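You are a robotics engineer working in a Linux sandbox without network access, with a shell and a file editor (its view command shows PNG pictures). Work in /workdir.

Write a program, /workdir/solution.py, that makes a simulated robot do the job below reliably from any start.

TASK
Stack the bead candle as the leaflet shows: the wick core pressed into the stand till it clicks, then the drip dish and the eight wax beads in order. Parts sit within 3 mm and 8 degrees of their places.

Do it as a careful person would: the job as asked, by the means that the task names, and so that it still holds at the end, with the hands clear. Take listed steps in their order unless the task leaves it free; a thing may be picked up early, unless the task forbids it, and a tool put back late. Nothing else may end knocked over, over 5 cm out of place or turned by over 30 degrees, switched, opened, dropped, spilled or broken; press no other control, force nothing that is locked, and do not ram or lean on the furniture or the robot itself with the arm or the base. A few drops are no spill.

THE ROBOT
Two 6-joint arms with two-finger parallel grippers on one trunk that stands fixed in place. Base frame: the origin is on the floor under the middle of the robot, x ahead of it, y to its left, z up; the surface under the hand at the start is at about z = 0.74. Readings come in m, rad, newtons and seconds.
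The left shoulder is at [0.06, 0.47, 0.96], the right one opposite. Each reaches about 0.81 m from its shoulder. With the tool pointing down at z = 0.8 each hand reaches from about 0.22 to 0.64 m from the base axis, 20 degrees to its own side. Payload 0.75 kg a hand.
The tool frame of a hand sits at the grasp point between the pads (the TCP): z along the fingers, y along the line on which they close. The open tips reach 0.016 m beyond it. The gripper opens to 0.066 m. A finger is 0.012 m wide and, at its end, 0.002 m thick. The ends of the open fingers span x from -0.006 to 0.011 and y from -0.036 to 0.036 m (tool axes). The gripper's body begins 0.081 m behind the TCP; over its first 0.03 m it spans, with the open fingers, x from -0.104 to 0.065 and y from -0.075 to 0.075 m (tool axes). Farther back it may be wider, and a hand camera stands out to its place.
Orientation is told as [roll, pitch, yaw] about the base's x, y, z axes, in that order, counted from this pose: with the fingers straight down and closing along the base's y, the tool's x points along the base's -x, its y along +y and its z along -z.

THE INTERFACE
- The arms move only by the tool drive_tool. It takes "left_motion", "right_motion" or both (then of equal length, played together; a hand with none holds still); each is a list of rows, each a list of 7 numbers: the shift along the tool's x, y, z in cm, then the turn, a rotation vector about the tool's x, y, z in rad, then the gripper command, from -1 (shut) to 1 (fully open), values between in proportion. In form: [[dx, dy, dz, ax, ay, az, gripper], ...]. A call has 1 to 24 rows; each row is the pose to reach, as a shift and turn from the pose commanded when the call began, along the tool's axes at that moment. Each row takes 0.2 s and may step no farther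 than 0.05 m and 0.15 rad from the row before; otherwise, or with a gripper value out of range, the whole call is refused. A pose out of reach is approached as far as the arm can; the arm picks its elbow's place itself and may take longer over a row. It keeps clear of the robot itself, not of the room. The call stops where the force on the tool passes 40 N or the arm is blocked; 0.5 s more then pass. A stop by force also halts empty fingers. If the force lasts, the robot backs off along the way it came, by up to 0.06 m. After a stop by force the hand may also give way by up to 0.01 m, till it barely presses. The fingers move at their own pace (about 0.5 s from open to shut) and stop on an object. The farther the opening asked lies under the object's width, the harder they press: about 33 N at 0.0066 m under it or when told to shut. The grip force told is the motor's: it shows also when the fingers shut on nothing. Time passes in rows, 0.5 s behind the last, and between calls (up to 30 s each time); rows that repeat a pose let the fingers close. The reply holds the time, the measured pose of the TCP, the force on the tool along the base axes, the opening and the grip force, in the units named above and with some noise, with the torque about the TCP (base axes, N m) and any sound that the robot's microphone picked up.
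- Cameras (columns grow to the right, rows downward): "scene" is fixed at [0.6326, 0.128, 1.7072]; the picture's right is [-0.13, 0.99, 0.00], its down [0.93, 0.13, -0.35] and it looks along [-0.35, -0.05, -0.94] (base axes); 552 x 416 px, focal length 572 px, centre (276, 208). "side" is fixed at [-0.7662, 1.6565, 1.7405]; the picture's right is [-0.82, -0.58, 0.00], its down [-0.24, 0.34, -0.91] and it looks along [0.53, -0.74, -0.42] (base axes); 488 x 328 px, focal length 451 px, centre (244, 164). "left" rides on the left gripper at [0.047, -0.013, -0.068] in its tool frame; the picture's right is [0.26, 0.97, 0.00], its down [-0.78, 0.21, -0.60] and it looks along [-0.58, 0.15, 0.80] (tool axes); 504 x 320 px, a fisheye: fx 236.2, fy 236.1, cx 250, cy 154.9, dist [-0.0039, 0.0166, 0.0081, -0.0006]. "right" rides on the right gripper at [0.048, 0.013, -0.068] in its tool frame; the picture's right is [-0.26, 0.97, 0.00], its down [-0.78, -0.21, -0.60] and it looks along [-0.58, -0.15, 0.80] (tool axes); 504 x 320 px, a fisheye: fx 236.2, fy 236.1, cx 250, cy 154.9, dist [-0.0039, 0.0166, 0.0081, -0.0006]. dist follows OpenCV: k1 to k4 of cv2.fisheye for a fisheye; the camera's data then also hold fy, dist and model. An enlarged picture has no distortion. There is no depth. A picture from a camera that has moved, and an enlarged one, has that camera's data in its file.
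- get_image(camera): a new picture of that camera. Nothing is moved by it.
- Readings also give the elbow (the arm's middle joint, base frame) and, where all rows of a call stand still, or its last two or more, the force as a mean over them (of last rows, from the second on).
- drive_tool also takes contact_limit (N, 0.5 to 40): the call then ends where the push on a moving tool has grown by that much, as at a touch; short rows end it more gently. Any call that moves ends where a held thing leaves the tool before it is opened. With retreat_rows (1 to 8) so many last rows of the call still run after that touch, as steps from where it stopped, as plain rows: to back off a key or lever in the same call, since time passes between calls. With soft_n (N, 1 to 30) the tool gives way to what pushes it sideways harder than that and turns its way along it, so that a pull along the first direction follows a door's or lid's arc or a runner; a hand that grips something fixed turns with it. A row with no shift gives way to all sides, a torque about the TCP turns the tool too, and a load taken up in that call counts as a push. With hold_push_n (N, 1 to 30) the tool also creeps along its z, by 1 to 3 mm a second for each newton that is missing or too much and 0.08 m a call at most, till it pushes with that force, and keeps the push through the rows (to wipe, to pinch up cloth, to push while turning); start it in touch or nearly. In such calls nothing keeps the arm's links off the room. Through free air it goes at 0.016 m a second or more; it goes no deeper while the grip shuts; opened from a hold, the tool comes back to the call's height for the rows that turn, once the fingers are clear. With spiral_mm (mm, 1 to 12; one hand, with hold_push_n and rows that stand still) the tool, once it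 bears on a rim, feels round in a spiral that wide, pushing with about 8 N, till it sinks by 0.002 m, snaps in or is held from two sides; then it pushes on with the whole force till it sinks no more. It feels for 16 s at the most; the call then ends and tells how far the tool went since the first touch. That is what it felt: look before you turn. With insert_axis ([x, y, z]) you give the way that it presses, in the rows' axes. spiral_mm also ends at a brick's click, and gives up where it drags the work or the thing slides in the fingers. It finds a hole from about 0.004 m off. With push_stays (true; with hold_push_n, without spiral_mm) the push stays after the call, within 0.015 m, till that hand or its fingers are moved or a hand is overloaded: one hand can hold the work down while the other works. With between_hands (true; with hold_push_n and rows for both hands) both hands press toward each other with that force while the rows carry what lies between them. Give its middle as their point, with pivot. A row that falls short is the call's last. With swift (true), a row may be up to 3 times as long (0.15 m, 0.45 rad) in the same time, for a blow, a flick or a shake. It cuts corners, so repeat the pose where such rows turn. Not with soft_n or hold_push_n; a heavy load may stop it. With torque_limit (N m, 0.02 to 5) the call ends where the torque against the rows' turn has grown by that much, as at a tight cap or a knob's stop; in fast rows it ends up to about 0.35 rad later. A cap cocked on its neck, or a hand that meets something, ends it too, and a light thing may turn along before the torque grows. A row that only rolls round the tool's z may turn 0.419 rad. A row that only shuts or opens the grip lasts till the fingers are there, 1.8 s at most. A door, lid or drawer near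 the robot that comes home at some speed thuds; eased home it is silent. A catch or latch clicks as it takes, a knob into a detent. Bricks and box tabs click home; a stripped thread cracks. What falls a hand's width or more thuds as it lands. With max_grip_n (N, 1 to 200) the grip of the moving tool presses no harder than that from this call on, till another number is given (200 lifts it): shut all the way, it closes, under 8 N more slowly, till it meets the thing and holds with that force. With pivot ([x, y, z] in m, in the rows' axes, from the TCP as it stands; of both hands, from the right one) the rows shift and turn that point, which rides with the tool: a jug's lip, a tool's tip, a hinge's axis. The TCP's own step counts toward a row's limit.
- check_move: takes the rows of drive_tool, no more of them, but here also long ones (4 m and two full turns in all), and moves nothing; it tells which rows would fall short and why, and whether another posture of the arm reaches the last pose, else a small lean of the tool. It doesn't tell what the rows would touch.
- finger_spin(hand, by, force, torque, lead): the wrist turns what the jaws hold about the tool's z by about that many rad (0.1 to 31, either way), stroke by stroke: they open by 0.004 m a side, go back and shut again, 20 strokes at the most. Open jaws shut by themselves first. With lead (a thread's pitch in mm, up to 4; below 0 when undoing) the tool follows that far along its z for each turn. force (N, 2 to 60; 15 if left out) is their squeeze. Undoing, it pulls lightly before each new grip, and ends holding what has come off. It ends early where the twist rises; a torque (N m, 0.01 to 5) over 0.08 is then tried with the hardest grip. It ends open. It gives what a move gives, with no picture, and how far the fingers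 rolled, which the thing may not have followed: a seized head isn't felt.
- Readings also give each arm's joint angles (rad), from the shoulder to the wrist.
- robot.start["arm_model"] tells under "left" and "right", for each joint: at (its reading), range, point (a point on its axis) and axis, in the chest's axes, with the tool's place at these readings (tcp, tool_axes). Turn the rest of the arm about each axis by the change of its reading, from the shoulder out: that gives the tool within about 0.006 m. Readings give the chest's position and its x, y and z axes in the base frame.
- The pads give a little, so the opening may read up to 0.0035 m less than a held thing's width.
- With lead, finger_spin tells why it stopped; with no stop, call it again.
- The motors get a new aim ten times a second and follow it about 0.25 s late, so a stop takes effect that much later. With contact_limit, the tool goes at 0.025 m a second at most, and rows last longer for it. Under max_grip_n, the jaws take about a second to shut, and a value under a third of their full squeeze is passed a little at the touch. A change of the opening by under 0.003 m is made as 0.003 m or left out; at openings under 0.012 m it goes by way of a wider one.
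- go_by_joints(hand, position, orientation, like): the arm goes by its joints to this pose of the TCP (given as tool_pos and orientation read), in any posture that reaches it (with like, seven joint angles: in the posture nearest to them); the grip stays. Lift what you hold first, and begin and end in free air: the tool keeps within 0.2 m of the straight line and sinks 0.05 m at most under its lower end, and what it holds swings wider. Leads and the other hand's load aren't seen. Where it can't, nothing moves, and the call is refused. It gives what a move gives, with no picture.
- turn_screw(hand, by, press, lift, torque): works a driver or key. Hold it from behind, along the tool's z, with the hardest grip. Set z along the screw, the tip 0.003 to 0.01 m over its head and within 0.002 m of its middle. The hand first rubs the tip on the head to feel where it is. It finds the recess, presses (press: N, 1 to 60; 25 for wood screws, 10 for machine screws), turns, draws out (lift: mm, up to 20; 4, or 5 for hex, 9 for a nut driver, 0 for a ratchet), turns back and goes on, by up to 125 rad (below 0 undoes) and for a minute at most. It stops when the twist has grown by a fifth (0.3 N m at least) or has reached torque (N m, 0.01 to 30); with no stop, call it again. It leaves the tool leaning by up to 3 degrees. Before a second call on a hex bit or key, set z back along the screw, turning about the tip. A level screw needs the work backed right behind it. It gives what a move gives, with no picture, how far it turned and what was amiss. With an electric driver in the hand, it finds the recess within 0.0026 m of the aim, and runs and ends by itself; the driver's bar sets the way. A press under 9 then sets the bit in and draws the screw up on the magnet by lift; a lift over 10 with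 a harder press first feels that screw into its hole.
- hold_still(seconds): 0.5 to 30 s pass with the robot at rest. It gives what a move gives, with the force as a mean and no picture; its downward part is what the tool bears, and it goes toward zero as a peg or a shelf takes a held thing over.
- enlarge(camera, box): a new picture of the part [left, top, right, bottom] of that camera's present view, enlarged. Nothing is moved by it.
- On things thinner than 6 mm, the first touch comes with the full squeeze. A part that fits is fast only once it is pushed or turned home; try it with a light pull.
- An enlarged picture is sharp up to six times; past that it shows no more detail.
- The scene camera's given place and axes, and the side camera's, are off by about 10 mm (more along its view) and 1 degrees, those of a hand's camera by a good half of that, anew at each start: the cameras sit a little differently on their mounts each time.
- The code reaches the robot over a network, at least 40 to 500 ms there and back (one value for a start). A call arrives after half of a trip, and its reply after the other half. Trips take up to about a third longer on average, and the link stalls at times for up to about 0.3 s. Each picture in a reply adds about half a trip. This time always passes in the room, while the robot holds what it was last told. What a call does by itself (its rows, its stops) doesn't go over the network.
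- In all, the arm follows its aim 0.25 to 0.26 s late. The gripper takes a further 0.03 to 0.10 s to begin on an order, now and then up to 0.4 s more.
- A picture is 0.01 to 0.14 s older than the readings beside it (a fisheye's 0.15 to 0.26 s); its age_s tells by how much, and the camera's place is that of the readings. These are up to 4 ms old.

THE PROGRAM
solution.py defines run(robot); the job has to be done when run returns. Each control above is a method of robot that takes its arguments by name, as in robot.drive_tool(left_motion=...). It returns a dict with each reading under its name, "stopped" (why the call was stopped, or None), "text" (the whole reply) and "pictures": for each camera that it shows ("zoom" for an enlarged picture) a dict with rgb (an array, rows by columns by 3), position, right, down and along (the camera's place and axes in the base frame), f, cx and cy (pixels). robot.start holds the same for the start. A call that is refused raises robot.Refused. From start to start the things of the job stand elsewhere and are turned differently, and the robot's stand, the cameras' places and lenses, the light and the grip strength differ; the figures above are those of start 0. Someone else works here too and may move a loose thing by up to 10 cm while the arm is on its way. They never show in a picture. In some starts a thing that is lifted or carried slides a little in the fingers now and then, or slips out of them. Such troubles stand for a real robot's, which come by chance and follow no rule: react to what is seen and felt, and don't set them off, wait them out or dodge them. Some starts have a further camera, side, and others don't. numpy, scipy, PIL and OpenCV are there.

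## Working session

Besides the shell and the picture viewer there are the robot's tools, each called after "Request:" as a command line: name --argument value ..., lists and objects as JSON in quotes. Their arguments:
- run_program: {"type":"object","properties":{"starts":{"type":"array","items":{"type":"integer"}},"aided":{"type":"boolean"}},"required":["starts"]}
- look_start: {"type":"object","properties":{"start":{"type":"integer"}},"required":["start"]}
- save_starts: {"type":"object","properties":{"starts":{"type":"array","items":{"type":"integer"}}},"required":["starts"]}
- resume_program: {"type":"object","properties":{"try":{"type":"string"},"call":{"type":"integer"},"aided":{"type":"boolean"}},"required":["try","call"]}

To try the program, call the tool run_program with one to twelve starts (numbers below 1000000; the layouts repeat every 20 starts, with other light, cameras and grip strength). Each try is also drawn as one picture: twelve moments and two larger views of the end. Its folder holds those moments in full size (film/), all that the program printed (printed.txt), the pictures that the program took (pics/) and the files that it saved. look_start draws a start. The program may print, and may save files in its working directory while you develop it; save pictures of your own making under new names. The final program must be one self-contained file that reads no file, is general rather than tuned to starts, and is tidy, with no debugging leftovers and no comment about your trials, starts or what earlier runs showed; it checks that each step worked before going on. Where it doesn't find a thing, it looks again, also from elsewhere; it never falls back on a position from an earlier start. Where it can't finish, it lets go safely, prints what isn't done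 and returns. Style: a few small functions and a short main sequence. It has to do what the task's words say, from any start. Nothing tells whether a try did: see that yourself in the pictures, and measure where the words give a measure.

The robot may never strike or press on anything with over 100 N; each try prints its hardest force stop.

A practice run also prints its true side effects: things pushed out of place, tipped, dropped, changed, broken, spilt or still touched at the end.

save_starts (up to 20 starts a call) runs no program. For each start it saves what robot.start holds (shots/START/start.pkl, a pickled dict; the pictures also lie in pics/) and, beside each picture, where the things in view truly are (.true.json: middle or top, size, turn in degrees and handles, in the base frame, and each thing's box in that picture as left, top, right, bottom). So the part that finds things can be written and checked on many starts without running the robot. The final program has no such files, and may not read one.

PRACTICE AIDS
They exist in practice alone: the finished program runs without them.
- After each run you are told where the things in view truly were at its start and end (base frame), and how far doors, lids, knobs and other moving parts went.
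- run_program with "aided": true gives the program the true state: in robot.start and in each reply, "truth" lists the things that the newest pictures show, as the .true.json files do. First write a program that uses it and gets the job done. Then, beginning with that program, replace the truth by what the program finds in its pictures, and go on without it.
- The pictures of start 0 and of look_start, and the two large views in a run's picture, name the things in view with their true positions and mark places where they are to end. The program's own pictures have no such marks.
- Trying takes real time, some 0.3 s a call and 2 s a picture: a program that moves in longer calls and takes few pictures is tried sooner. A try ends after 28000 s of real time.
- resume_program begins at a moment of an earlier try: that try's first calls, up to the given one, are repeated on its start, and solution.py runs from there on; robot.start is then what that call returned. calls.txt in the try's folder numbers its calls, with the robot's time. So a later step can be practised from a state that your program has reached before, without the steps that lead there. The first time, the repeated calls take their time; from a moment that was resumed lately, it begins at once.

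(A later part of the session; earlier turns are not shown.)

```bash
cd /workdir && wc -l src/*.py dev/dbg.py && cat src/a_geom.py src/b_fit.py src/c_camera.py
```

```text
  186 src/a_geom.py
  100 src/b_fit.py
  128 src/c_camera.py
  239 src/d_hand.py
  137 src/e_table.py
  189 src/f_job.py
   81 dev/dbg.py
 1060 total
"""Stack the bead candle: press the wick core into the stand, then thread the dish and the eight beads.

The scene camera tells roughly where things lie. Each grasp and each insertion is then steered by the
hand's own camera, by fitting the known outline of a part to an enlarged picture.
"""
from collections import namedtuple

import cv2
import numpy as np
from scipy import ndimage
from scipy.optimize import least_squares
from scipy.spatial import cKDTree
from scipy.spatial.transform import Rotation

MM = 0.001
DEG = np.pi / 180
UP = np.array([0.0, 0.0, 1.0])
TABLE = 0.74
ORDER = ["dish", "fluted", "flat", "round", "six-sided", "drum", "flower", "cone", "small"]


class Trouble(Exception):
    """A step did not work."""


# ---------------------------------------------------------------- geometry

def unit(vector):
    return vector / (np.linalg.norm(vector, axis=-1, keepdims=True) + 1e-12)


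def turn(vector):
    return Rotation.from_rotvec(vector).as_matrix()


def turn_vector(matrix):
    return Rotation.from_matrix(matrix).as_rotvec()


def angle_between(a, b):
    return np.arccos(np.clip(unit(a) @ unit(b), -1, 1))


def level_distance(a, b):
    return np.linalg.norm((a - b)[..., :2], axis=-1)


def swing(a, b):
    """The smallest turn that takes direction a to direction b."""
    return turn(unit(np.cross(a, b)) * angle_between(a, b))


def attitude(heading, lean):
    """Tool axes with the fingers leaning from straight down toward a compass heading."""
    return turn(heading * UP) @ turn([0, -lean, 0]) @ np.diag([-1.0, 1.0, -1.0])


class Pose(namedtuple("Pose", "place axes")):
    @property
    def axis(self):
        return self.axes[:, 2]

    def carry(self, points):
        return self.place + points @ self.axes.T

    def shifted(self, shift):
        return Pose(self.place + shift, self.axes)

    def along(self, distance):
        return self.shifted(self.axis * distance)

    def at_height(self, height):
        return self.shifted((height - self.place[2]) * UP)

    def turned(self, matrix, pivot):
        return Pose(pivot, matrix) @ self.shifted(-pivot)

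    def inverse(self):
        return Pose(-self.place @ self.axes, self.axes.T)

    def __matmul__(self, other):
        return Pose(self.carry(other.place), self.axes @ other.axes)


# ---------------------------------------------------------------- shapes

class Shape:
    """A turned part: a closed (radius, height) profile in mm, with lobes or flats round it.

    Its origin is the middle of its foot. Only edges at heights within span are looked for.
    """

    def __init__(self, profile, lobes=0, depth=0.0, span=(0, 200)):
        corners = np.array(profile, float) * MM
        self.radius, self.height = corners.max(0)
        self.widest_at = corners[corners[:, 0] > self.radius - 0.5 * MM, 1].mean()
        self.lobes, self.depth = lobes, depth
        solid = cv2.fillPoly(np.zeros((1000, 300), np.uint8), [np.int32(np.round(corners * 5000))], 1)
        self.solid = cv2.erode(solid, np.ones((3, 3)), borderValue=0)
        rings = np.vstack([np.linspace(a, b, int(np.linalg.norm(b - a) / (2.5 * MM)) + 2)[:-1]
                           for a, b in zip(corners, np.roll(corners, -1, 0))])
        angle = np.linspace(0, 2 * np.pi, 97)[:-1]
        radius = rings[:, :1] * self.waist(angle)
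        self.mesh = np.dstack([radius * np.cos(angle), radius * np.sin(angle), rings[:, 1:] + 0 * angle])
        self.steps = [np.roll(self.mesh, -1, axis) - self.mesh for axis in (0, 1)]
        self.normals = unit(np.cross(self.steps[1] + np.roll(self.steps[1], -1, 0), self.steps[0]))
        self.sharp = (self.normals * np.roll(self.normals, 1, 0)).sum(2) < 0.86
        self.wanted = abs(self.mesh[..., 2] / MM - np.mean(span)) <= np.ptp(span) / 2 + 0.01
        self.points = self.mesh[:, ::8][self.wanted[:, ::8]]
        self.middle = self.points.mean(0)

    def waist(self, angle):
        if self.lobes == 6:
            return np.cos(np.pi / 6) / np.cos(angle % (np.pi / 3) - np.pi / 6)
        return 1 - self.depth * (1 - np.cos(self.lobes * angle)) / 2

    def edges(self, eye):
        """Middles and spans of the creases and outlines that are seen from eye."""
        facing = (self.normals * (eye - self.mesh)).sum(2) > 0
        below, beside = np.roll(facing, 1, 0), np.roll(facing, 1, 1)
        chosen = [self.wanted & (facing != beside), self.wanted & ((facing != below) | (self.sharp & facing))]
        spans = np.vstack([step[mask] for step, mask in zip(self.steps, chosen)])
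        points = np.vstack([self.mesh[mask] for mask in chosen]) + spans / 2
        seen = ~self.hides(points, eye)
        return points[seen], spans[seen]

    def hides(self, points, eye):
        way = points[:, None] + unit(eye - points)[:, None] * np.geomspace(MM, 0.1, 40)[:, None]
        x, y, z = way.transpose(2, 0, 1) * 5000
        radius = np.hypot(x, y) / self.waist(np.arctan2(y, x))
        return self.solid[np.clip(z + 0.5, 0, 999).astype(int), np.clip(radius + 0.5, 1, 299).astype(int)].any(1)


class Fingers:
    """The ends of the two fingers, as wedges; the origin is midway between their tips."""
    lobes = 0

    def __init__(self, opening):
        rims = ((0, 4.95, (0.1, 2.1), 0), (-3.3, 16.2, (4.1, 19.7), -40))
        wedge = np.array([(x + half * s, y, z) for x, half, ys, z in rims for y in ys for s in (-1, 1)]) * MM
        self.wedges = [(wedge + [0, opening / 2, 0]) * [1, side, 1] for side in (-1, 1)]
        self.points = np.vstack([wedge[:4] for wedge in self.wedges] + [[0, 0, -0.04]])
        self.middle = np.zeros(3)

    def edges(self, eye):
        lines = []
        for wedge in self.wedges:
            rays = wedge - eye
            hull = cv2.convexHull(np.float32(rays[:, :2] / rays[:, 2:]), returnPoints=False).ravel()
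            lines += [np.linspace(wedge[i], wedge[j], 31) for i, j in zip(hull, np.roll(hull, 1)) if min(i, j) < 4]
        spans = np.diff(lines, axis=1)
        return (np.array(lines)[:, 1:] - spans / 2).reshape(-1, 3), spans.reshape(-1, 3)


def bead(outside, lobes=0, depth=0.0):
    height = outside[-1][1]
    bore, mouth = np.array([5.35, 7.5]) / (np.cos(np.pi / 6) if lobes == 6 else 1)
    return Shape([(bore, 2), (mouth, 0), *outside, (mouth, height), (bore, height - 2)], lobes, depth)


def bevelled(radius, height, bevel):
    return [(radius - bevel, 0), (radius, bevel), (radius, height - bevel), (radius - bevel, height)]


TAPER = [(5, 136.8), (2, 144), (1, 144), (1, 152), (0, 152)]
CORE_PROFILE = [(0, 0), (3.8, 0), (5, 2), *TAPER]
CORE_FOOT = Shape(CORE_PROFILE, span=(0, 30))
CORE_TIP = Shape(CORE_PROFILE, span=(110, 152))
STAND_PROFILE = [(0, 0), (55, 0), (55, 11), (17, 15.4), (12, 34), (7.7, 34), (5.2, 31.3), (5.2, 16), (0, 16)]
STAND = Shape(STAND_PROFILE)
SHAPES = {
    "stand": Shape(STAND_PROFILE, span=(0, 11)),
    "core": Shape([(0, 0), (12.2, 0), (12.2, 22), (5, 22), *TAPER], span=(0, 70)),  # in its holder
    "dish": Shape([(6, 0), (28.6, 0), (29, 11), (27.3, 11), (27.5, 2.7), (6, 2.7)]),
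    "fluted": bead(bevelled(25.5, 16, 2), 16, 0.034),
    "flat": bead([(21.5, 0), (23, 0.9), (23, 9.1), (21.5, 10)]),
    "round": bead([(10, 0), (14.2, 1.4), (16, 2.8), (18.5, 5.5), (19.6, 8.2), (20, 11),
                   (19.6, 13.8), (18.4, 16.5), (15.9, 19.2), (14, 20.6), (10, 22)]),
    "six-sided": bead(bevelled(26, 14, 1.5), 6),
    "drum": bead(bevelled(17, 14, 2.5)),
    "flower": bead(bevelled(22, 10, 1), 8, 0.077),
    "cone": bead([(19.2, 0), (20, 1), (20, 7.2), (17, 12.9), (12.5, 18)]),
    "small": bead(bevelled(14, 12, 2)),
}


# ---------------------------------------------------------------- fitting shapes to pictures

class View:
    """A picture and the pose of the camera that took it."""

    def __init__(self, picture, camera):
        self.rgb, self.camera, self.fisheye = picture["rgb"], camera, "dist" in picture
        self.f, self.centre = picture["f"], np.array([picture["cx"], picture["cy"]]) - 0.5
        self.size = np.array(self.rgb.shape[1::-1])
        log = np.log(self.rgb.astype(np.float32) + 12)
        self.tones = cv2.GaussianBlur(2 * log - 1.4 * log.mean(2, keepdims=True), (0, 0), 1.2)

    def pixels(self, points):
        local = (points - self.camera.place) @ self.camera.axes
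        if self.fisheye:
            return self.centre + self.f * unit(local[..., :2]) * np.arccos(unit(local)[..., 2:])
        return self.centre + self.f * local[..., :2] / np.maximum(local[..., 2:], MM)

    def outline(self, shape, pose):
        """Points on the shape's edges, with their pixels, normals and lengths in the picture."""
        points, spans = shape.edges(pose.inverse().carry(self.camera.place))
        along = self.pixels(pose.carry(points + spans / 2)) - self.pixels(pose.carry(points - spans / 2))
        points = pose.carry(points)
        return points, self.pixels(points), unit(along)[:, ::-1] * [1, -1], np.linalg.norm(along, axis=1)


def sample(image, pixels):
    return cv2.remap(image, pixels.astype(np.float32), None, cv2.INTER_LINEAR, borderMode=cv2.BORDER_REPLICATE)


def slide(view, shape, poses, slack, shrink=3):
    """Each pose slid across the picture, by up to slack, to where its edges match; best first."""
    small = cv2.resize(view.tones, None, fx=1 / shrink, fy=1 / shrink, interpolation=cv2.INTER_AREA)
    slope = (cv2.Scharr(small, -1, 1, 0) + 1j * cv2.Scharr(small, -1, 0, 1)) / 32
    field = (slope ** 2).sum(2) / ((abs(slope) ** 2).sum(2) + 0.03 ** 2)
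    field = cv2.GaussianBlur(np.dstack([field.real, field.imag]).astype(np.float32), (0, 0), 0.8)
    found = []
    for pose in poses:
        points, pixels, normals, lengths = view.outline(shape, pose)
        metres = shrink * ((points.mean(0) - view.camera.place) @ view.camera.axis) / view.f
        reach = int(slack / metres) + 1
        cells = np.round((pixels + 0.5) / shrink - 0.5).astype(int)
        near = ((cells > -reach) & (cells < view.size / shrink + reach)).all(1)
        if not near.any():
            continue
        low = cells[near].min(0)
        size = cells[near].max(0) - low + 1
        votes = (lengths * (normals @ [1, 1j]) ** 2)[near] / lengths[near].sum()
        stencil = np.zeros((size[1], size[0], 2), np.float32)
        np.add.at(stencil, tuple((cells[near] - low).T[::-1]), np.c_[votes.real, votes.imag])
        window = cv2.warpAffine(field, np.c_[np.eye(2), reach - low], (size + 2 * reach).tolist())
        _, score, _, spot = cv2.minMaxLoc(cv2.matchTemplate(window, stencil, cv2.TM_CCORR))
        found.append((score, pose.shifted(view.camera.axes[:, :2] @ (np.array(spot) - reach) * metres)))
    return [pose for _, pose in sorted(found, key=lambda entry: -entry[0])]


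def edge_gaps(image, pixels, normals, width):
    """How far along each normal the likeliest edge lies, and how clear it is (0 to 1)."""
    offsets = np.arange(-int(2 * width) - 2, int(2 * width) + 3)
    spots = pixels[:, None] + offsets[:, None] * normals[:, None]
    aside = 2 * normals[:, None, ::-1] * [1, -1]
    strips = [sample(image, spots + k * aside) for k in (-1, 0, 1)]
    across = np.linalg.norm(np.gradient(sum(strips) / 3, axis=1), axis=2)
    along = np.linalg.norm(strips[2] - strips[0], axis=2)[:, 1:-1] / 4
    before, here, after = across[:, :-2], across[:, 1:-1], across[:, 2:]
    gaps = offsets[1:-1] + np.clip(0.5 * (after - before) / np.maximum(2 * here - before - after, 1e-9), -1, 1)
    clear = (here >= before) * (here > after) * here / (here + 3 * along + 0.012) * np.exp(-0.5 * (gaps / width) ** 2)
    best = np.arange(len(pixels)), clear.argmax(1)
    return gaps[best], clear[best]


def refine(view, shape, pose, stiffness):
    """Pull the shape's edges onto the picture's; stiffness resists turning. Gives the match (0 to 1) and the pose."""
    first = pose.axes
    prior = np.repeat([1e5, stiffness], 3)
    for width in (6, 5, 4, 3, 2.5, 2, 1.5, 1.5, 1.5):
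        points, pixels, normals, lengths = view.outline(shape, pose)
        lengths = lengths * ((pixels > 3) & (pixels < view.size - 4)).all(1)
        gaps, clear = edge_gaps(view.tones, pixels, normals, width)
        middle = points.mean(0)
        moves = [*np.eye(3), *(np.cross(axis, points - middle) for axis in np.eye(3))]
        rates = np.array([((view.pixels(points + 1e-5 * move) - pixels) * normals).sum(1) * 1e5 for move in moves])
        weighted = rates * lengths * clear
        pull = prior * np.r_[0, 0, 0, turn_vector(first @ pose.axes.T)]
        step = np.linalg.solve(weighted @ rates.T + np.diag(prior), weighted @ gaps + pull)
        pose = pose.turned(turn(step[3:]), middle).shifted(step[:3])
    return (clear @ lengths) / (lengths.sum() + 20), pose


def fit(view, shape, guesses, slack, stiffness=100.0):
    """The match and pose of the shape in the view, within about slack of one of the guesses."""
    ray = guesses[0].carry(shape.middle) - view.camera.place
    steps = int(min(slack, 0.025) / np.linalg.norm(ray) / 0.03 + 0.3)
    spins = np.arange(0, 360 / shape.lobes, 11.5) * DEG if shape.lobes else [0]
    poses = [Pose(guess.place + ray * 0.03 * step, guess.axes @ turn(spin * UP))
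             for guess in guesses for step in range(-steps, steps + 1) for spin in spins]
    fits = [refine(view, shape, pose, stiffness) for pose in slide(view, shape, poses, slack)[:5]]
    return max(fits, key=lambda entry: entry[0], default=(0.0, guesses[0]))


# ---------------------------------------------------------------- finding things by colour

CELL = 2 * MM
GRID = np.dstack(np.meshgrid(np.arange(0.16, 0.68, CELL), np.arange(-0.46, 0.66, CELL), [TABLE], indexing="ij"))
TO_TINTS = np.array([[1, 0, 0.117], [-1, 1, 0.117], [0, -1, 0.117]])
# From gleam to shade, against the table's wood: log red over green, log green over blue, lightness.
TINTS = {
    "table": [(-0.02, -0.04, 0.035), (0.1, 0.12, -0.09)],
    "stand": [(-0.12, -0.21, -0.23), (-0.12, -0.22, -0.5)],
    "core": [(-0.09, -0.13, 0.08), (-0.05, -0.05, -0.05)],
    "dish": [(-0.2, -0.28, 0.15), (-0.05, 0.35, 0.09), (0.02, 0.8, -0.16)],
    "fluted": [(-0.45, -0.25, 0.05), (-1.0, -0.28, -0.1)],
    "flat": [(0.22, 0.1, 0.02), (0.45, 0.8, -0.14)],
    "round": [(-0.16, -0.15, 0.12), (-0.09, -0.08, 0.035)],
    "six-sided": [(0.05, -0.55, 0.05), (0.22, -0.85, -0.1)],
    "drum": [(0.05, -0.15, -0.05), (0.3, 0.0, -0.28)],
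    "flower": [(-0.25, -0.5, 0.0), (-0.6, -0.9, -0.18)],
    "cone": [(0.2, -0.42, 0.07), (0.55, -0.55, -0.035)],
    "small": [(-0.12, 0.25, 0.09), (0.0, 0.9, -0.07)],
}


def ring(inner, outer):
    """A filter that takes the mean over a ring."""
    radius = np.hypot(*np.mgrid[-36:37, -36:37]) * CELL
    inside = (radius >= inner) & (radius < outer)
    return inside / inside.sum()


class Chart:
    """A picture laid flat on the table."""

    def __init__(self, view):
        self.view = view
        tints = np.float32(np.log(view.rgb + 8.0) @ TO_TINTS)
        flat = self.lay(tints, 0)
        wood = flat[(flat > [0.08, 0.15, 1.5]).all(2)]
        self.tints = tints - (np.median(wood, axis=0) if len(wood) else 0)

    def lay(self, image, height):
        return cv2.remap(image, np.float32(self.view.pixels(GRID + height * UP)), None, cv2.INTER_LINEAR)

    def likeness(self, name):
        shades = np.vstack([np.linspace(a, b, 9) for a, b in zip(TINTS[name], TINTS[name][1:])])
        return np.exp(-(cKDTree(shades).query(self.tints)[0] / 0.12) ** 2)

    def spots(self, name):
        """Places on the table where the thing may be, the likeliest first."""
        likeness, radius = self.likeness(name), SHAPES[name].radius
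        around = ring(radius, radius + 12 * MM)
        if name == "core":
            shaft = np.mean([self.lay(likeness, height * MM) for height in range(35, 150, 10)], axis=0)
            score = cv2.filter2D(shaft, -1, ring(0, 4 * MM) - ring(8 * MM, 16 * MM))
        else:
            score = cv2.filter2D(self.lay(likeness, 15 * MM), -1, ring(max(5 * MM, radius - 24 * MM), radius) - around)
        score *= 0.3 + cv2.filter2D(self.lay(self.likeness("table"), 15 * MM), -1, around)
        peaks = (score == ndimage.maximum_filter(score, 21)) & (score > 0.05)
        return GRID[peaks][np.argsort(-score[peaks])[:4]]


# ---------------------------------------------------------------- a camera

MATCH = 0.4
TILTS = [turn(tilt * DEG * np.array([np.cos(way), np.sin(way), 0]))
         for tilt in (20, 40) for way in np.arange(0, 360, 45) * DEG]


def camera_pose(picture):
    axes = np.array([picture["right"], picture["down"], picture["along"]], float).T
    return Pose(np.array(picture["position"], float), turn(turn_vector(axes)))


class Camera:
    def __init__(self, robot, name):
        self.robot, self.name = robot, name
        self.lens = robot.start["pictures"][name]
        self.eye = camera_pose(self.lens)
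        self.offset = np.zeros(3)  # from where the scene camera sees a thing to where this one does

    def viewpoint(self):
        return self.eye

    def chart(self):
        viewpoint = self.viewpoint()
        return Chart(View(self.robot.get_image(camera=self.name)["pictures"][self.name], viewpoint))

    def enlarge(self, points, slack):
        """A new, enlarged view of the points, with slack round them; None if they are out of sight."""
        whole = View(self.lens, self.viewpoint())
        pixels = whole.pixels(points)
        margin = whole.f * slack / np.linalg.norm(points.mean(0) - whole.camera.place) + 3
        middle, half = (pixels.min(0) + pixels.max(0)) / 2, np.maximum(np.ptp(pixels, axis=0) / 2 + margin, 34)
        low, high = np.clip(middle - half, 0, whole.size), np.clip(middle + half, 0, whole.size)
        if (high - low).min() < 20:
            return None
        reply = self.robot.enlarge(camera=self.name, box=[int(side) for side in (*low, *high)])
        return View(reply["pictures"]["zoom"], whole.camera)

    def look(self, shape, guess, slack, stiffness=100.0):
        """The pose of the shape near the guess, or None. Unless it is stiff, other tilts are tried too."""
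        view = self.enlarge(guess.carry(shape.points), slack)
        if not view:
            return None
        fits = [fit(view, shape, [guess], slack, stiffness)]
        if stiffness <= 100 and fits[0][0] < (0.6 if slack > 0.01 else 0.48):
            fits.append(fit(view, shape, [guess.turned(tilt, guess.carry(shape.middle)) for tilt in TILTS], slack))
        match, pose = max(fits, key=lambda entry: entry[0])
        return pose if match > MATCH else None

    def find_near(self, name, guess):
        """The pose of a thing on the table near the guess, or None. What only looks like it fits at a wrong distance."""
        shape = SHAPES[name]
        guess = guess.at_height(TABLE + (name != "stand") * 7 * MM + self.offset[2])
        pose = self.look(shape, guess, 0.025, 100.0 if name in ORDER else 1e4)
        if not pose:
            return None
        ray = pose.carry(shape.middle) - self.eye.place
        stretch = (guess.carry(shape.middle) - pose.carry(shape.middle))[2] / ray[2]
        if abs(stretch) > 0.08:
            return None
        return pose.shifted(ray * stretch) if self.name == "scene" else pose

    def find(self, name, chart):
        """The pose of a thing anywhere on the chart, or None."""
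        poses = (self.find_near(name, Pose(spot, np.eye(3))) for spot in chart.spots(name))
        return next(filter(None, poses), None)
```

```bash
cd /workdir && cat src/d_hand.py src/e_table.py
```

```text
# ---------------------------------------------------------------- a hand

WIDE = 0.066
ARM = 0.606  # from the shoulder to the wrist, when stretched
TCP, TIPS = np.array([0.0, 0.0, 0.2]), np.array([0.006, 0.0, 0.216])  # from the wrist, in the tool's axes
CRUISE = 0.955

# The wrist's place about the shoulder, and the tool's angles. With no tilt the fingers lie in the arm's plane,
# and the wrist can pass through its straight position without spinning.
Polar = namedtuple("Polar", "bearing radius height lean tilt roll")


class Hand(Camera):
    """One arm with its camera. Its pose is that of the point between the fingertips, with the tool's axes."""

    def __init__(self, robot, name):
        super().__init__(robot, name)
        self.shoulder = np.add(robot.start["arm_model"][name]["point"][1], robot.start["chest position"])
        self.reply = robot.start
        self.errors = np.zeros(3)  # of the wrist's readings: bend, twist of the forearm, roll
        self.mount = self.pose.inverse() @ self.eye
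        self.command = self.measured
        self.opening = WIDE
        self.held = None  # the pose of the held part, in the hand's frame
        self.taken_at = None
        self.parked = self.fingers_found = False

    # ---- kinematics

    def reading(self, name):
        return np.array(self.reply[f"{self.name}_{name}"], float)

    @property
    def measured(self):
        axes = Rotation.from_euler("xyz", self.reading("orientation")).as_matrix() @ attitude(0, 0)
        return self.to_polar(Pose(self.reading("tool_pos") - axes @ TCP, axes))

    @property
    def pose(self):
        return self.pose_at(self.measured)

    def bearing(self, place):
        return np.arctan2(*(place - self.shoulder)[1::-1])

    def stretch(self, polar):
        return np.hypot(polar.radius, polar.height - self.shoulder[2]) / ARM

    def to_polar(self, wrist):
        bearing = self.bearing(wrist.place)
        angles = Rotation.from_matrix(attitude(bearing, 0).T @ wrist.axes).as_euler("YXZ") * [-1, 1, 1]
        return Polar(bearing, level_distance(wrist.place, self.shoulder), wrist.place[2], *angles)

    def wrist_at(self, polar):
        bearing, radius, height, lean, *angles = polar
        return Pose(self.shoulder * [1, 1, 0] + turn(bearing * UP) @ [radius, 0, height],
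                    attitude(bearing, lean) @ Rotation.from_euler("XZ", angles).as_matrix())

    def forearm(self, wrist):
        arm = wrist - self.shoulder
        return attitude(self.bearing(wrist), angle_between(arm, -UP) - np.arccos(min(np.linalg.norm(arm) / ARM, 1)))

    def pose_at(self, polar):
        """Where the hand truly is when its readings are these."""
        wrist, axes = self.wrist_at(polar)
        axes = turn(self.forearm(wrist)[:, 1:] @ self.errors[:2]) @ axes @ turn(self.errors[2] * UP)
        return Pose(wrist + axes @ TIPS, axes)

    def polar_for(self, pose):
        """The readings at which the hand truly has this pose."""
        wrist = pose.carry(-TIPS)
        axes = turn(-self.forearm(wrist)[:, 1:] @ self.errors[:2]) @ pose.axes @ turn(-self.errors[2] * UP)
        return self.to_polar(Pose(wrist, axes))

    def in_plane(self, pose, pivot, most=np.pi):
        """The pose turned about the vertical till the tool has no tilt, unless it has more than most."""
        for _ in range(4):
            polar = self.polar_for(pose)
            if polar.lean > 15 * DEG and abs(polar.tilt) < most:
                share = polar.radius / level_distance(pivot, self.shoulder)
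                pose = pose.turned(turn(share * polar.tilt / np.sin(polar.lean) * UP), pivot)
        return pose

    def aim(self, place, held=None):
        """The pose that stands the held part upright at place."""
        held = held or self.held
        axes = attitude(self.bearing(place), 30 * DEG)
        axes = swing(axes @ held.axis, UP) @ axes
        return self.in_plane(Pose(place - axes @ held.place, axes), place)

    # ---- moving

    def send(self, command, pace=0.035, **options):
        """Take the arm's command to new polar values, drawn in to what it can reach."""
        command = Polar(*command)
        while self.stretch(command) > 0.996 and command.radius > 0.3:
            command = command._replace(radius=command.radius - MM)
        change = abs(np.subtract(command, self.command))
        reach = max(command.radius, self.command.radius) + 0.15
        travel = np.linalg.norm(change[:5] * [reach, 1, 1, 0.2, 0.2])
        way = np.linspace(self.command, command, int(max(travel / pace, change[[0, 3, 4, 5]].sum() / 0.14)) + 2)
        tools = [self.wrist_at(polar).along(TCP[2]) for polar in way]
        for first in range(1, len(tools), 24):
            steps = [tools[first - 1].inverse() @ tool for tool in tools[first:first + 24]]
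            rows = [[*(100 * step.place), *turn_vector(step.axes), 2 * self.opening / WIDE - 1] for step in steps]
            self.reply = self.robot.drive_tool(**{f"{self.name}_motion": np.array(rows).tolist()}, **options)
            if self.reply["stopped"]:
                self.command = self.measured
                raise Trouble(f"the {self.name} arm was stopped ({self.reply['stopped']})")
        self.command = command

    def move(self, goal, pace=0.033):
        """Go to the goal through free air, to within about a centimetre. The arm sags, the more so when it rises."""
        self.parked = False
        polar = self.polar_for(self.in_plane(goal, goal.place, 2.5 * DEG))
        sag = polar.radius * (0.035 if polar.height > self.measured.height - 0.02 else 0.015)
        self.send(np.add(polar, [0, 2 * MM, sag, 0, 0, 0]), pace)

    def nudge(self, goal, low=-np.inf, high=np.inf):
        """Command the goal plus what the hand now lags behind its command, kept between low and high."""
        lag = np.clip(np.subtract(self.command, self.measured), low, high) * [1, 1, 1, 1, 0, 0]
        self.send(self.polar_for(self.in_plane(goal, goal.place, 2.5 * DEG)) + lag, 4 * MM)

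    def glide(self, goal, stride=6 * MM, within=1.2 * MM, steer=0.015):
        """Go along the vertical through the goal in short strides, steering by no more than steer.

        Gives False where the hand comes to bear on something first.
        """
        way = np.sign(goal.place[2] - self.pose.place[2] - 4 * MM)
        lag, room = np.subtract(self.command, self.measured), np.array([2 * steer, steer, 1, 1, 1, 1])
        free, drag = self.command, max(self.reading("contact_force")[2], 1.5)
        progress, settling = stride, 0
        for _ in range(int(abs(goal.place[2] - self.pose.place[2]) / stride) + 16):
            here = self.pose.place
            left = way * (goal.place[2] - here[2])
            if left < 1.5 * MM:
                left, settling = 0, settling + 1
                if level_distance(goal.place, here) < within or settling > 4:
                    return True
            elif progress < MM:
                left = max(left, 4 * MM)
            self.nudge(goal.at_height(here[2] + way * min(left, stride)), lag - room, lag + room)
            progress, push = way * (self.pose.place[2] - here[2]), self.reading("contact_force")[2]
            if progress > 2.5 * MM and push < drag + 2:
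                free, drag = self.command, max(drag, push)
            elif progress < MM and push > drag + 4:
                self.send(free)
                return False
        return False

    def rise(self, height=CRUISE):
        if self.pose.place[2] < height - 0.015:
            now = self.measured
            self.send(self.command._replace(height=now.height + height - self.pose.place[2] + 0.035 * now.radius))

    def travel(self, goal):
        """Go to the goal over the top of everything on the table."""
        self.rise()
        if goal.place[2] < CRUISE - 0.005:
            polar = self.polar_for(goal)
            self.move(self.pose_at(polar._replace(height=polar.height + CRUISE - goal.place[2])))
        self.move(goal)

    def park(self):
        """Go out of the scene camera's way, with the wrist unwound."""
        if not self.parked:
            self.rise(CRUISE + 0.03)
            polar = Polar(0.65 * np.sign(self.shoulder[1]), 0.2, 1.235, 0.2, 0.0, 0.0)
            self.reply = self.robot.go_by_joints(hand=self.name, position=self.wrist_at(polar).carry(TCP).tolist(),
                                                 orientation=[0, -polar.lean, polar.bearing], like=[0, 0, 0, 1.8, 0, 1.3, 0])
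            self.command, self.parked = polar, True

    def grip(self, opening, force=200):
        self.opening = opening
        self.send(self.command, max_grip_n=force)

    # ---- seeing

    def viewpoint(self):
        self.send(self.command)
        self.eye = self.pose @ self.mount
        return self.eye

    def stand_off(self, place, short, lean):
        """Go to cruising height, so far short of place."""
        bearing = self.bearing(place)
        radius = np.clip(level_distance(place, self.shoulder) - short, 0.17, 0.55)
        self.travel(self.pose_at(Polar(bearing, radius - TIPS[2] * np.sin(lean), CRUISE + TIPS[2] * np.cos(lean), lean, 0, 0)))

    def overlook(self, name, seen):
        """Look from above for a thing that the scene camera has seen, and round about; gives its pose or None."""
        self.opening = WIDE
        self.stand_off(seen.place + self.offset, 0.12, 0.0)
        self.find_fingers()
        return self.find_near(name, seen.shifted(self.offset)) or self.find(name, self.chart())

    def find_fingers(self):
        """Learn how the camera sits on the hand, from where it sees the open fingers."""
        if not self.fingers_found:
            fingers = Fingers(float(self.reading("gripper_width")))
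            view = self.enlarge(self.pose.carry(fingers.points), 0.012)
            match, pose = fit(view, fingers, [self.pose], 0.02, 1e4)
            if match > 0.55:
                self.mount, self.fingers_found = pose.inverse() @ view.camera, True

    def calibrate(self, seen):
        """Learn the wrist's errors from views of the level stand, and the offset from the scene camera."""
        stand = self.overlook("stand", seen)
        if not stand:
            raise Trouble(f"the {self.name} hand does not see the stand")
        sightings = []

        def misfit(errors):
            self.errors = errors
            return np.hstack([(self.pose_at(polar) @ pose).axis[:2] for polar, pose in sightings] + [0.08 * errors])

        for short, lean in ((0.12, 0.0), (0.21, 38 * DEG)):
            self.stand_off(stand.place, short, lean)
            self.find_fingers()
            stand = self.see("stand", STAND, stand, 0.03, 1e3)
            sightings.append((self.measured, self.pose.inverse() @ stand))
            self.errors = least_squares(misfit, self.errors).x
            stand = self.pose @ sightings[-1][1]
        self.offset = stand.place - seen.place

    def see(self, name, shape, guess, slack, stiffness=100.0):
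        pose = self.look(shape, guess, slack, stiffness)
        if not pose:
            raise Trouble(f"the {self.name} hand lost sight of the {name}")
        return pose

    def see_held(self, name, shape, stiffness=100.0):
        """Check that the part is still in the fingers, and learn how it sits there."""
        if self.reading("gripper_width") < 4 * MM:
            self.held = None
            raise Trouble(f"the {name} is not in the fingers")
        pose = self.see(name, shape, self.pose @ self.held, 0.01, stiffness)
        self.held = self.pose.inverse() @ pose


# ---------------------------------------------------------------- the table, and how to take things off it

SOCKET, POST = 16 * MM, 34 * MM  # heights in the stand: of the seated core's foot, and of the post
CORE_LENGTH = 152 * MM
# The lean of the fingers against a part's axis, and what it costs. Under 20 degrees the part has to be taken anew.
LEANS = {30: 0.0, 22: 0.3, 38: 0.3, 45: 1.0, 10: 0.0, -5: 0.5}
# Boxes round the hand in mm, from the fingertips: camera, rail, bracket and wrist.
BOXES = [((30, -32, -100), (62, 32, -75)), ((-28, -78, -125), (28, 78, -97)),
         ((-120, -25, -150), (-30, 25, -100)), ((-45, -45, -250), (45, 45, -125))]
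BODY = np.vstack([np.stack(np.meshgrid(*np.linspace(low, high, 7).T), -1).reshape(-1, 3) for low, high in BOXES]) * MM

Grasp = namedtuple("Grasp", "cost lean spin")


def seat_height(name):
    """The height of a part's foot over that of the core, in the finished candle. The first bead lies in the dish."""
    below = ORDER[:ORDER.index(name)]
    return POST - SOCKET + sum(2.7 * MM if other == "dish" else SHAPES[other].height for other in below)


def opening_for(name):
    return min(2 * SHAPES[name].radius + 0.022, WIDE)


def in_hand(height, lean):
    """The pose in the hand's frame of a part that is gripped at that height over its foot."""
    return Pose(height * UP, attitude(0, lean * DEG)).along(4 * MM).inverse()


def bead_in_hand(name, lean):
    return in_hand(max(SHAPES[name].widest_at, 7 * MM), lean)


def grasp_poses(hand, name, part, lean, spins):
    tilt = swing(UP, part.axis) if angle_between(UP, part.axis) > 6 * DEG else np.eye(3)
    upright = hand.aim(part.place, bead_in_hand(name, lean))
    return [upright.turned(tilt @ turn(spin * UP), part.place) for spin in spins]


class Table:
    """What the scene camera shows of the things on the table."""

    def __init__(self, robot):
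        self.scene = Camera(robot, "scene")
        self.hands = [Hand(robot, "left"), Hand(robot, "right")]
        self.loose = ["core", *ORDER]

    def survey(self):
        for hand in self.hands:
            hand.park()
        self.chart = self.scene.chart()
        self.places = {name: spot for name in self.loose for spot in self.chart.spots(name)[:1]}
        self.stand = self.locate("stand").at_height(TABLE).place

    def locate(self, name):
        """The pose of a thing. What the scene camera doesn't show, the hands look for."""
        pose = self.scene.find(name, self.chart)
        for hand in self.hands:
            for across in (0.0, 0.45, 0.9):
                if not pose:
                    seen = hand.overlook(name, Pose(np.array([0.42, across * hand.shoulder[1], TABLE]), np.eye(3)))
                    pose = seen and seen.shifted(-hand.offset)
            hand.park()
        if not pose:
            raise Trouble(f"the {name} is nowhere to be seen")
        return pose

    def shows_on_core(self, name):
        """Whether the scene picture has the part's colour where its top is to be."""
        shape, angles = SHAPES[name], np.arange(0, 360, 15) * DEG
        top = self.stand + (SOCKET + seat_height(name) + shape.height) * UP
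        points = top + 0.65 * shape.radius * np.c_[np.cos(angles), np.sin(angles), 0 * angles]
        return sample(self.chart.likeness(name), self.chart.view.pixels(points)[None]).mean() > 0.3

    def seated_core(self, hand):
        return Pose(self.stand + hand.offset + SOCKET * UP, np.eye(3))

    def can_thread(self, hand, held):
        polar = hand.polar_for(hand.aim(self.seated_core(hand).along(CORE_LENGTH + 0.05).place, held))
        return held.axis[0] < -np.sin(17 * DEG) and hand.stretch(polar) < (0.992 if hand.held else 0.975)

    def crowding(self, hand, name, pose):
        """What it costs for the open hand at pose to come near other things."""
        fingers = np.array([(x * wide, y * (opening_for(name) / 2 + out), z) for x in (-1, 1) for y in (-1, 1)
                            for wide, out, z in np.linspace((5, 2, 0), (20, 38, -80), 7) * MM])
        forearm = [np.linspace(pose.carry([0, side, -0.22]), hand.shoulder, 30) - 0.05 * UP for side in (-0.025, 0.025)]
        points = np.vstack([pose.carry(fingers), pose.carry(BODY), *forearm]) - hand.offset
        heights = points[:, 2] - TABLE
        columns = [(self.stand, 0.055, 0.012, 1), (self.stand, 0.03, 0.172, 10)]
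        columns += [(place, SHAPES[other].radius, SHAPES[other].height + 0.012, 1)
                    for other, place in self.places.items() if other != name]
        gaps = [(np.maximum(level_distance(points, place) - radius, heights - top).min(), weight)
                for place, radius, top, weight in columns]
        gaps.append((heights[len(fingers):].min() - 0.009, 1))
        return sum(3 * weight * max(1 - gap / 0.012, 0) ** 2 for gap, weight in gaps)

    def grasp_cost(self, hand, name, part, pose):
        polar, closing = hand.polar_for(pose), pose.axes[:, 1]
        if hand.stretch(polar) > 0.985 or abs(polar.roll) > 2.75 or polar.radius < 0.12:
            return np.inf
        cost = hand.stretch(polar) ** 8 + 0.5 * abs(polar.roll) + (closing[2] / 0.18) ** 2
        if abs(polar.tilt) > 1.5 * DEG:
            wrist, axes = hand.wrist_at(polar)
            twist, bend, roll = Rotation.from_matrix(hand.forearm(wrist).T @ axes).as_euler("ZYZ")
            if abs(twist) > 2.4 or abs(roll) > 2.75 or bend < 10 * DEG:
                return np.inf
            cost += 0.2 + (bend < 20 * DEG)
        if SHAPES[name].lobes == 6:
            cost += 1 + np.cos(6 * np.arctan2(*(closing @ part.axes)[1::-1]))
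        return cost + self.crowding(hand, name, pose)

    def best_grasp(self, hand, name, part, spins=np.arange(-160, 161, 8) * DEG):
        grasps = []
        for lean, cost in LEANS.items():
            cost += 3 * (not self.can_thread(hand, bead_in_hand(name, lean)))
            grasps += [Grasp(cost + self.grasp_cost(hand, name, part, pose), lean, spin)
                       for spin, pose in zip(spins, grasp_poses(hand, name, part, lean, spins))]
        return min(grasps)

    def free_spot(self, hand, name):
        """An even, free place among the things where this hand can set its part down for threading."""
        tints = cv2.GaussianBlur(self.chart.lay(self.chart.tints, 0), (0, 0), 2) @ [1, 1, -1]
        rough = cv2.morphologyEx(tints, cv2.MORPH_GRADIENT, np.uint8(ring(0, SHAPES[name].radius + 0.018) > 0))
        spots, rough = GRID[::8, ::8].reshape(-1, 3), rough[::8, ::8].ravel()
        near = (abs(spots - self.stand)[:, 0] < 0.08) & (level_distance(spots, self.stand) < 0.35) & (rough < 0.2)
        for other, place in self.places.items():
            near &= (level_distance(spots, place) > 0.065) | (other == name)
        costs = []
        for spot, roughness in zip(spots[near], rough[near]):
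            taking = min(self.best_grasp(taker, name, Pose(spot + taker.offset, np.eye(3)), [0]).cost for taker in self.hands)
            part = Pose(spot + hand.offset, np.eye(3))
            costs.append(10 * roughness + 2 * taking + self.grasp_cost(hand, name, part, hand.aim(part.place)))
        if min(costs, default=np.inf) > 30:
            raise Trouble(f"there is no room to set the {name} down")
        return spots[near][np.argmin(costs)] + hand.offset
```

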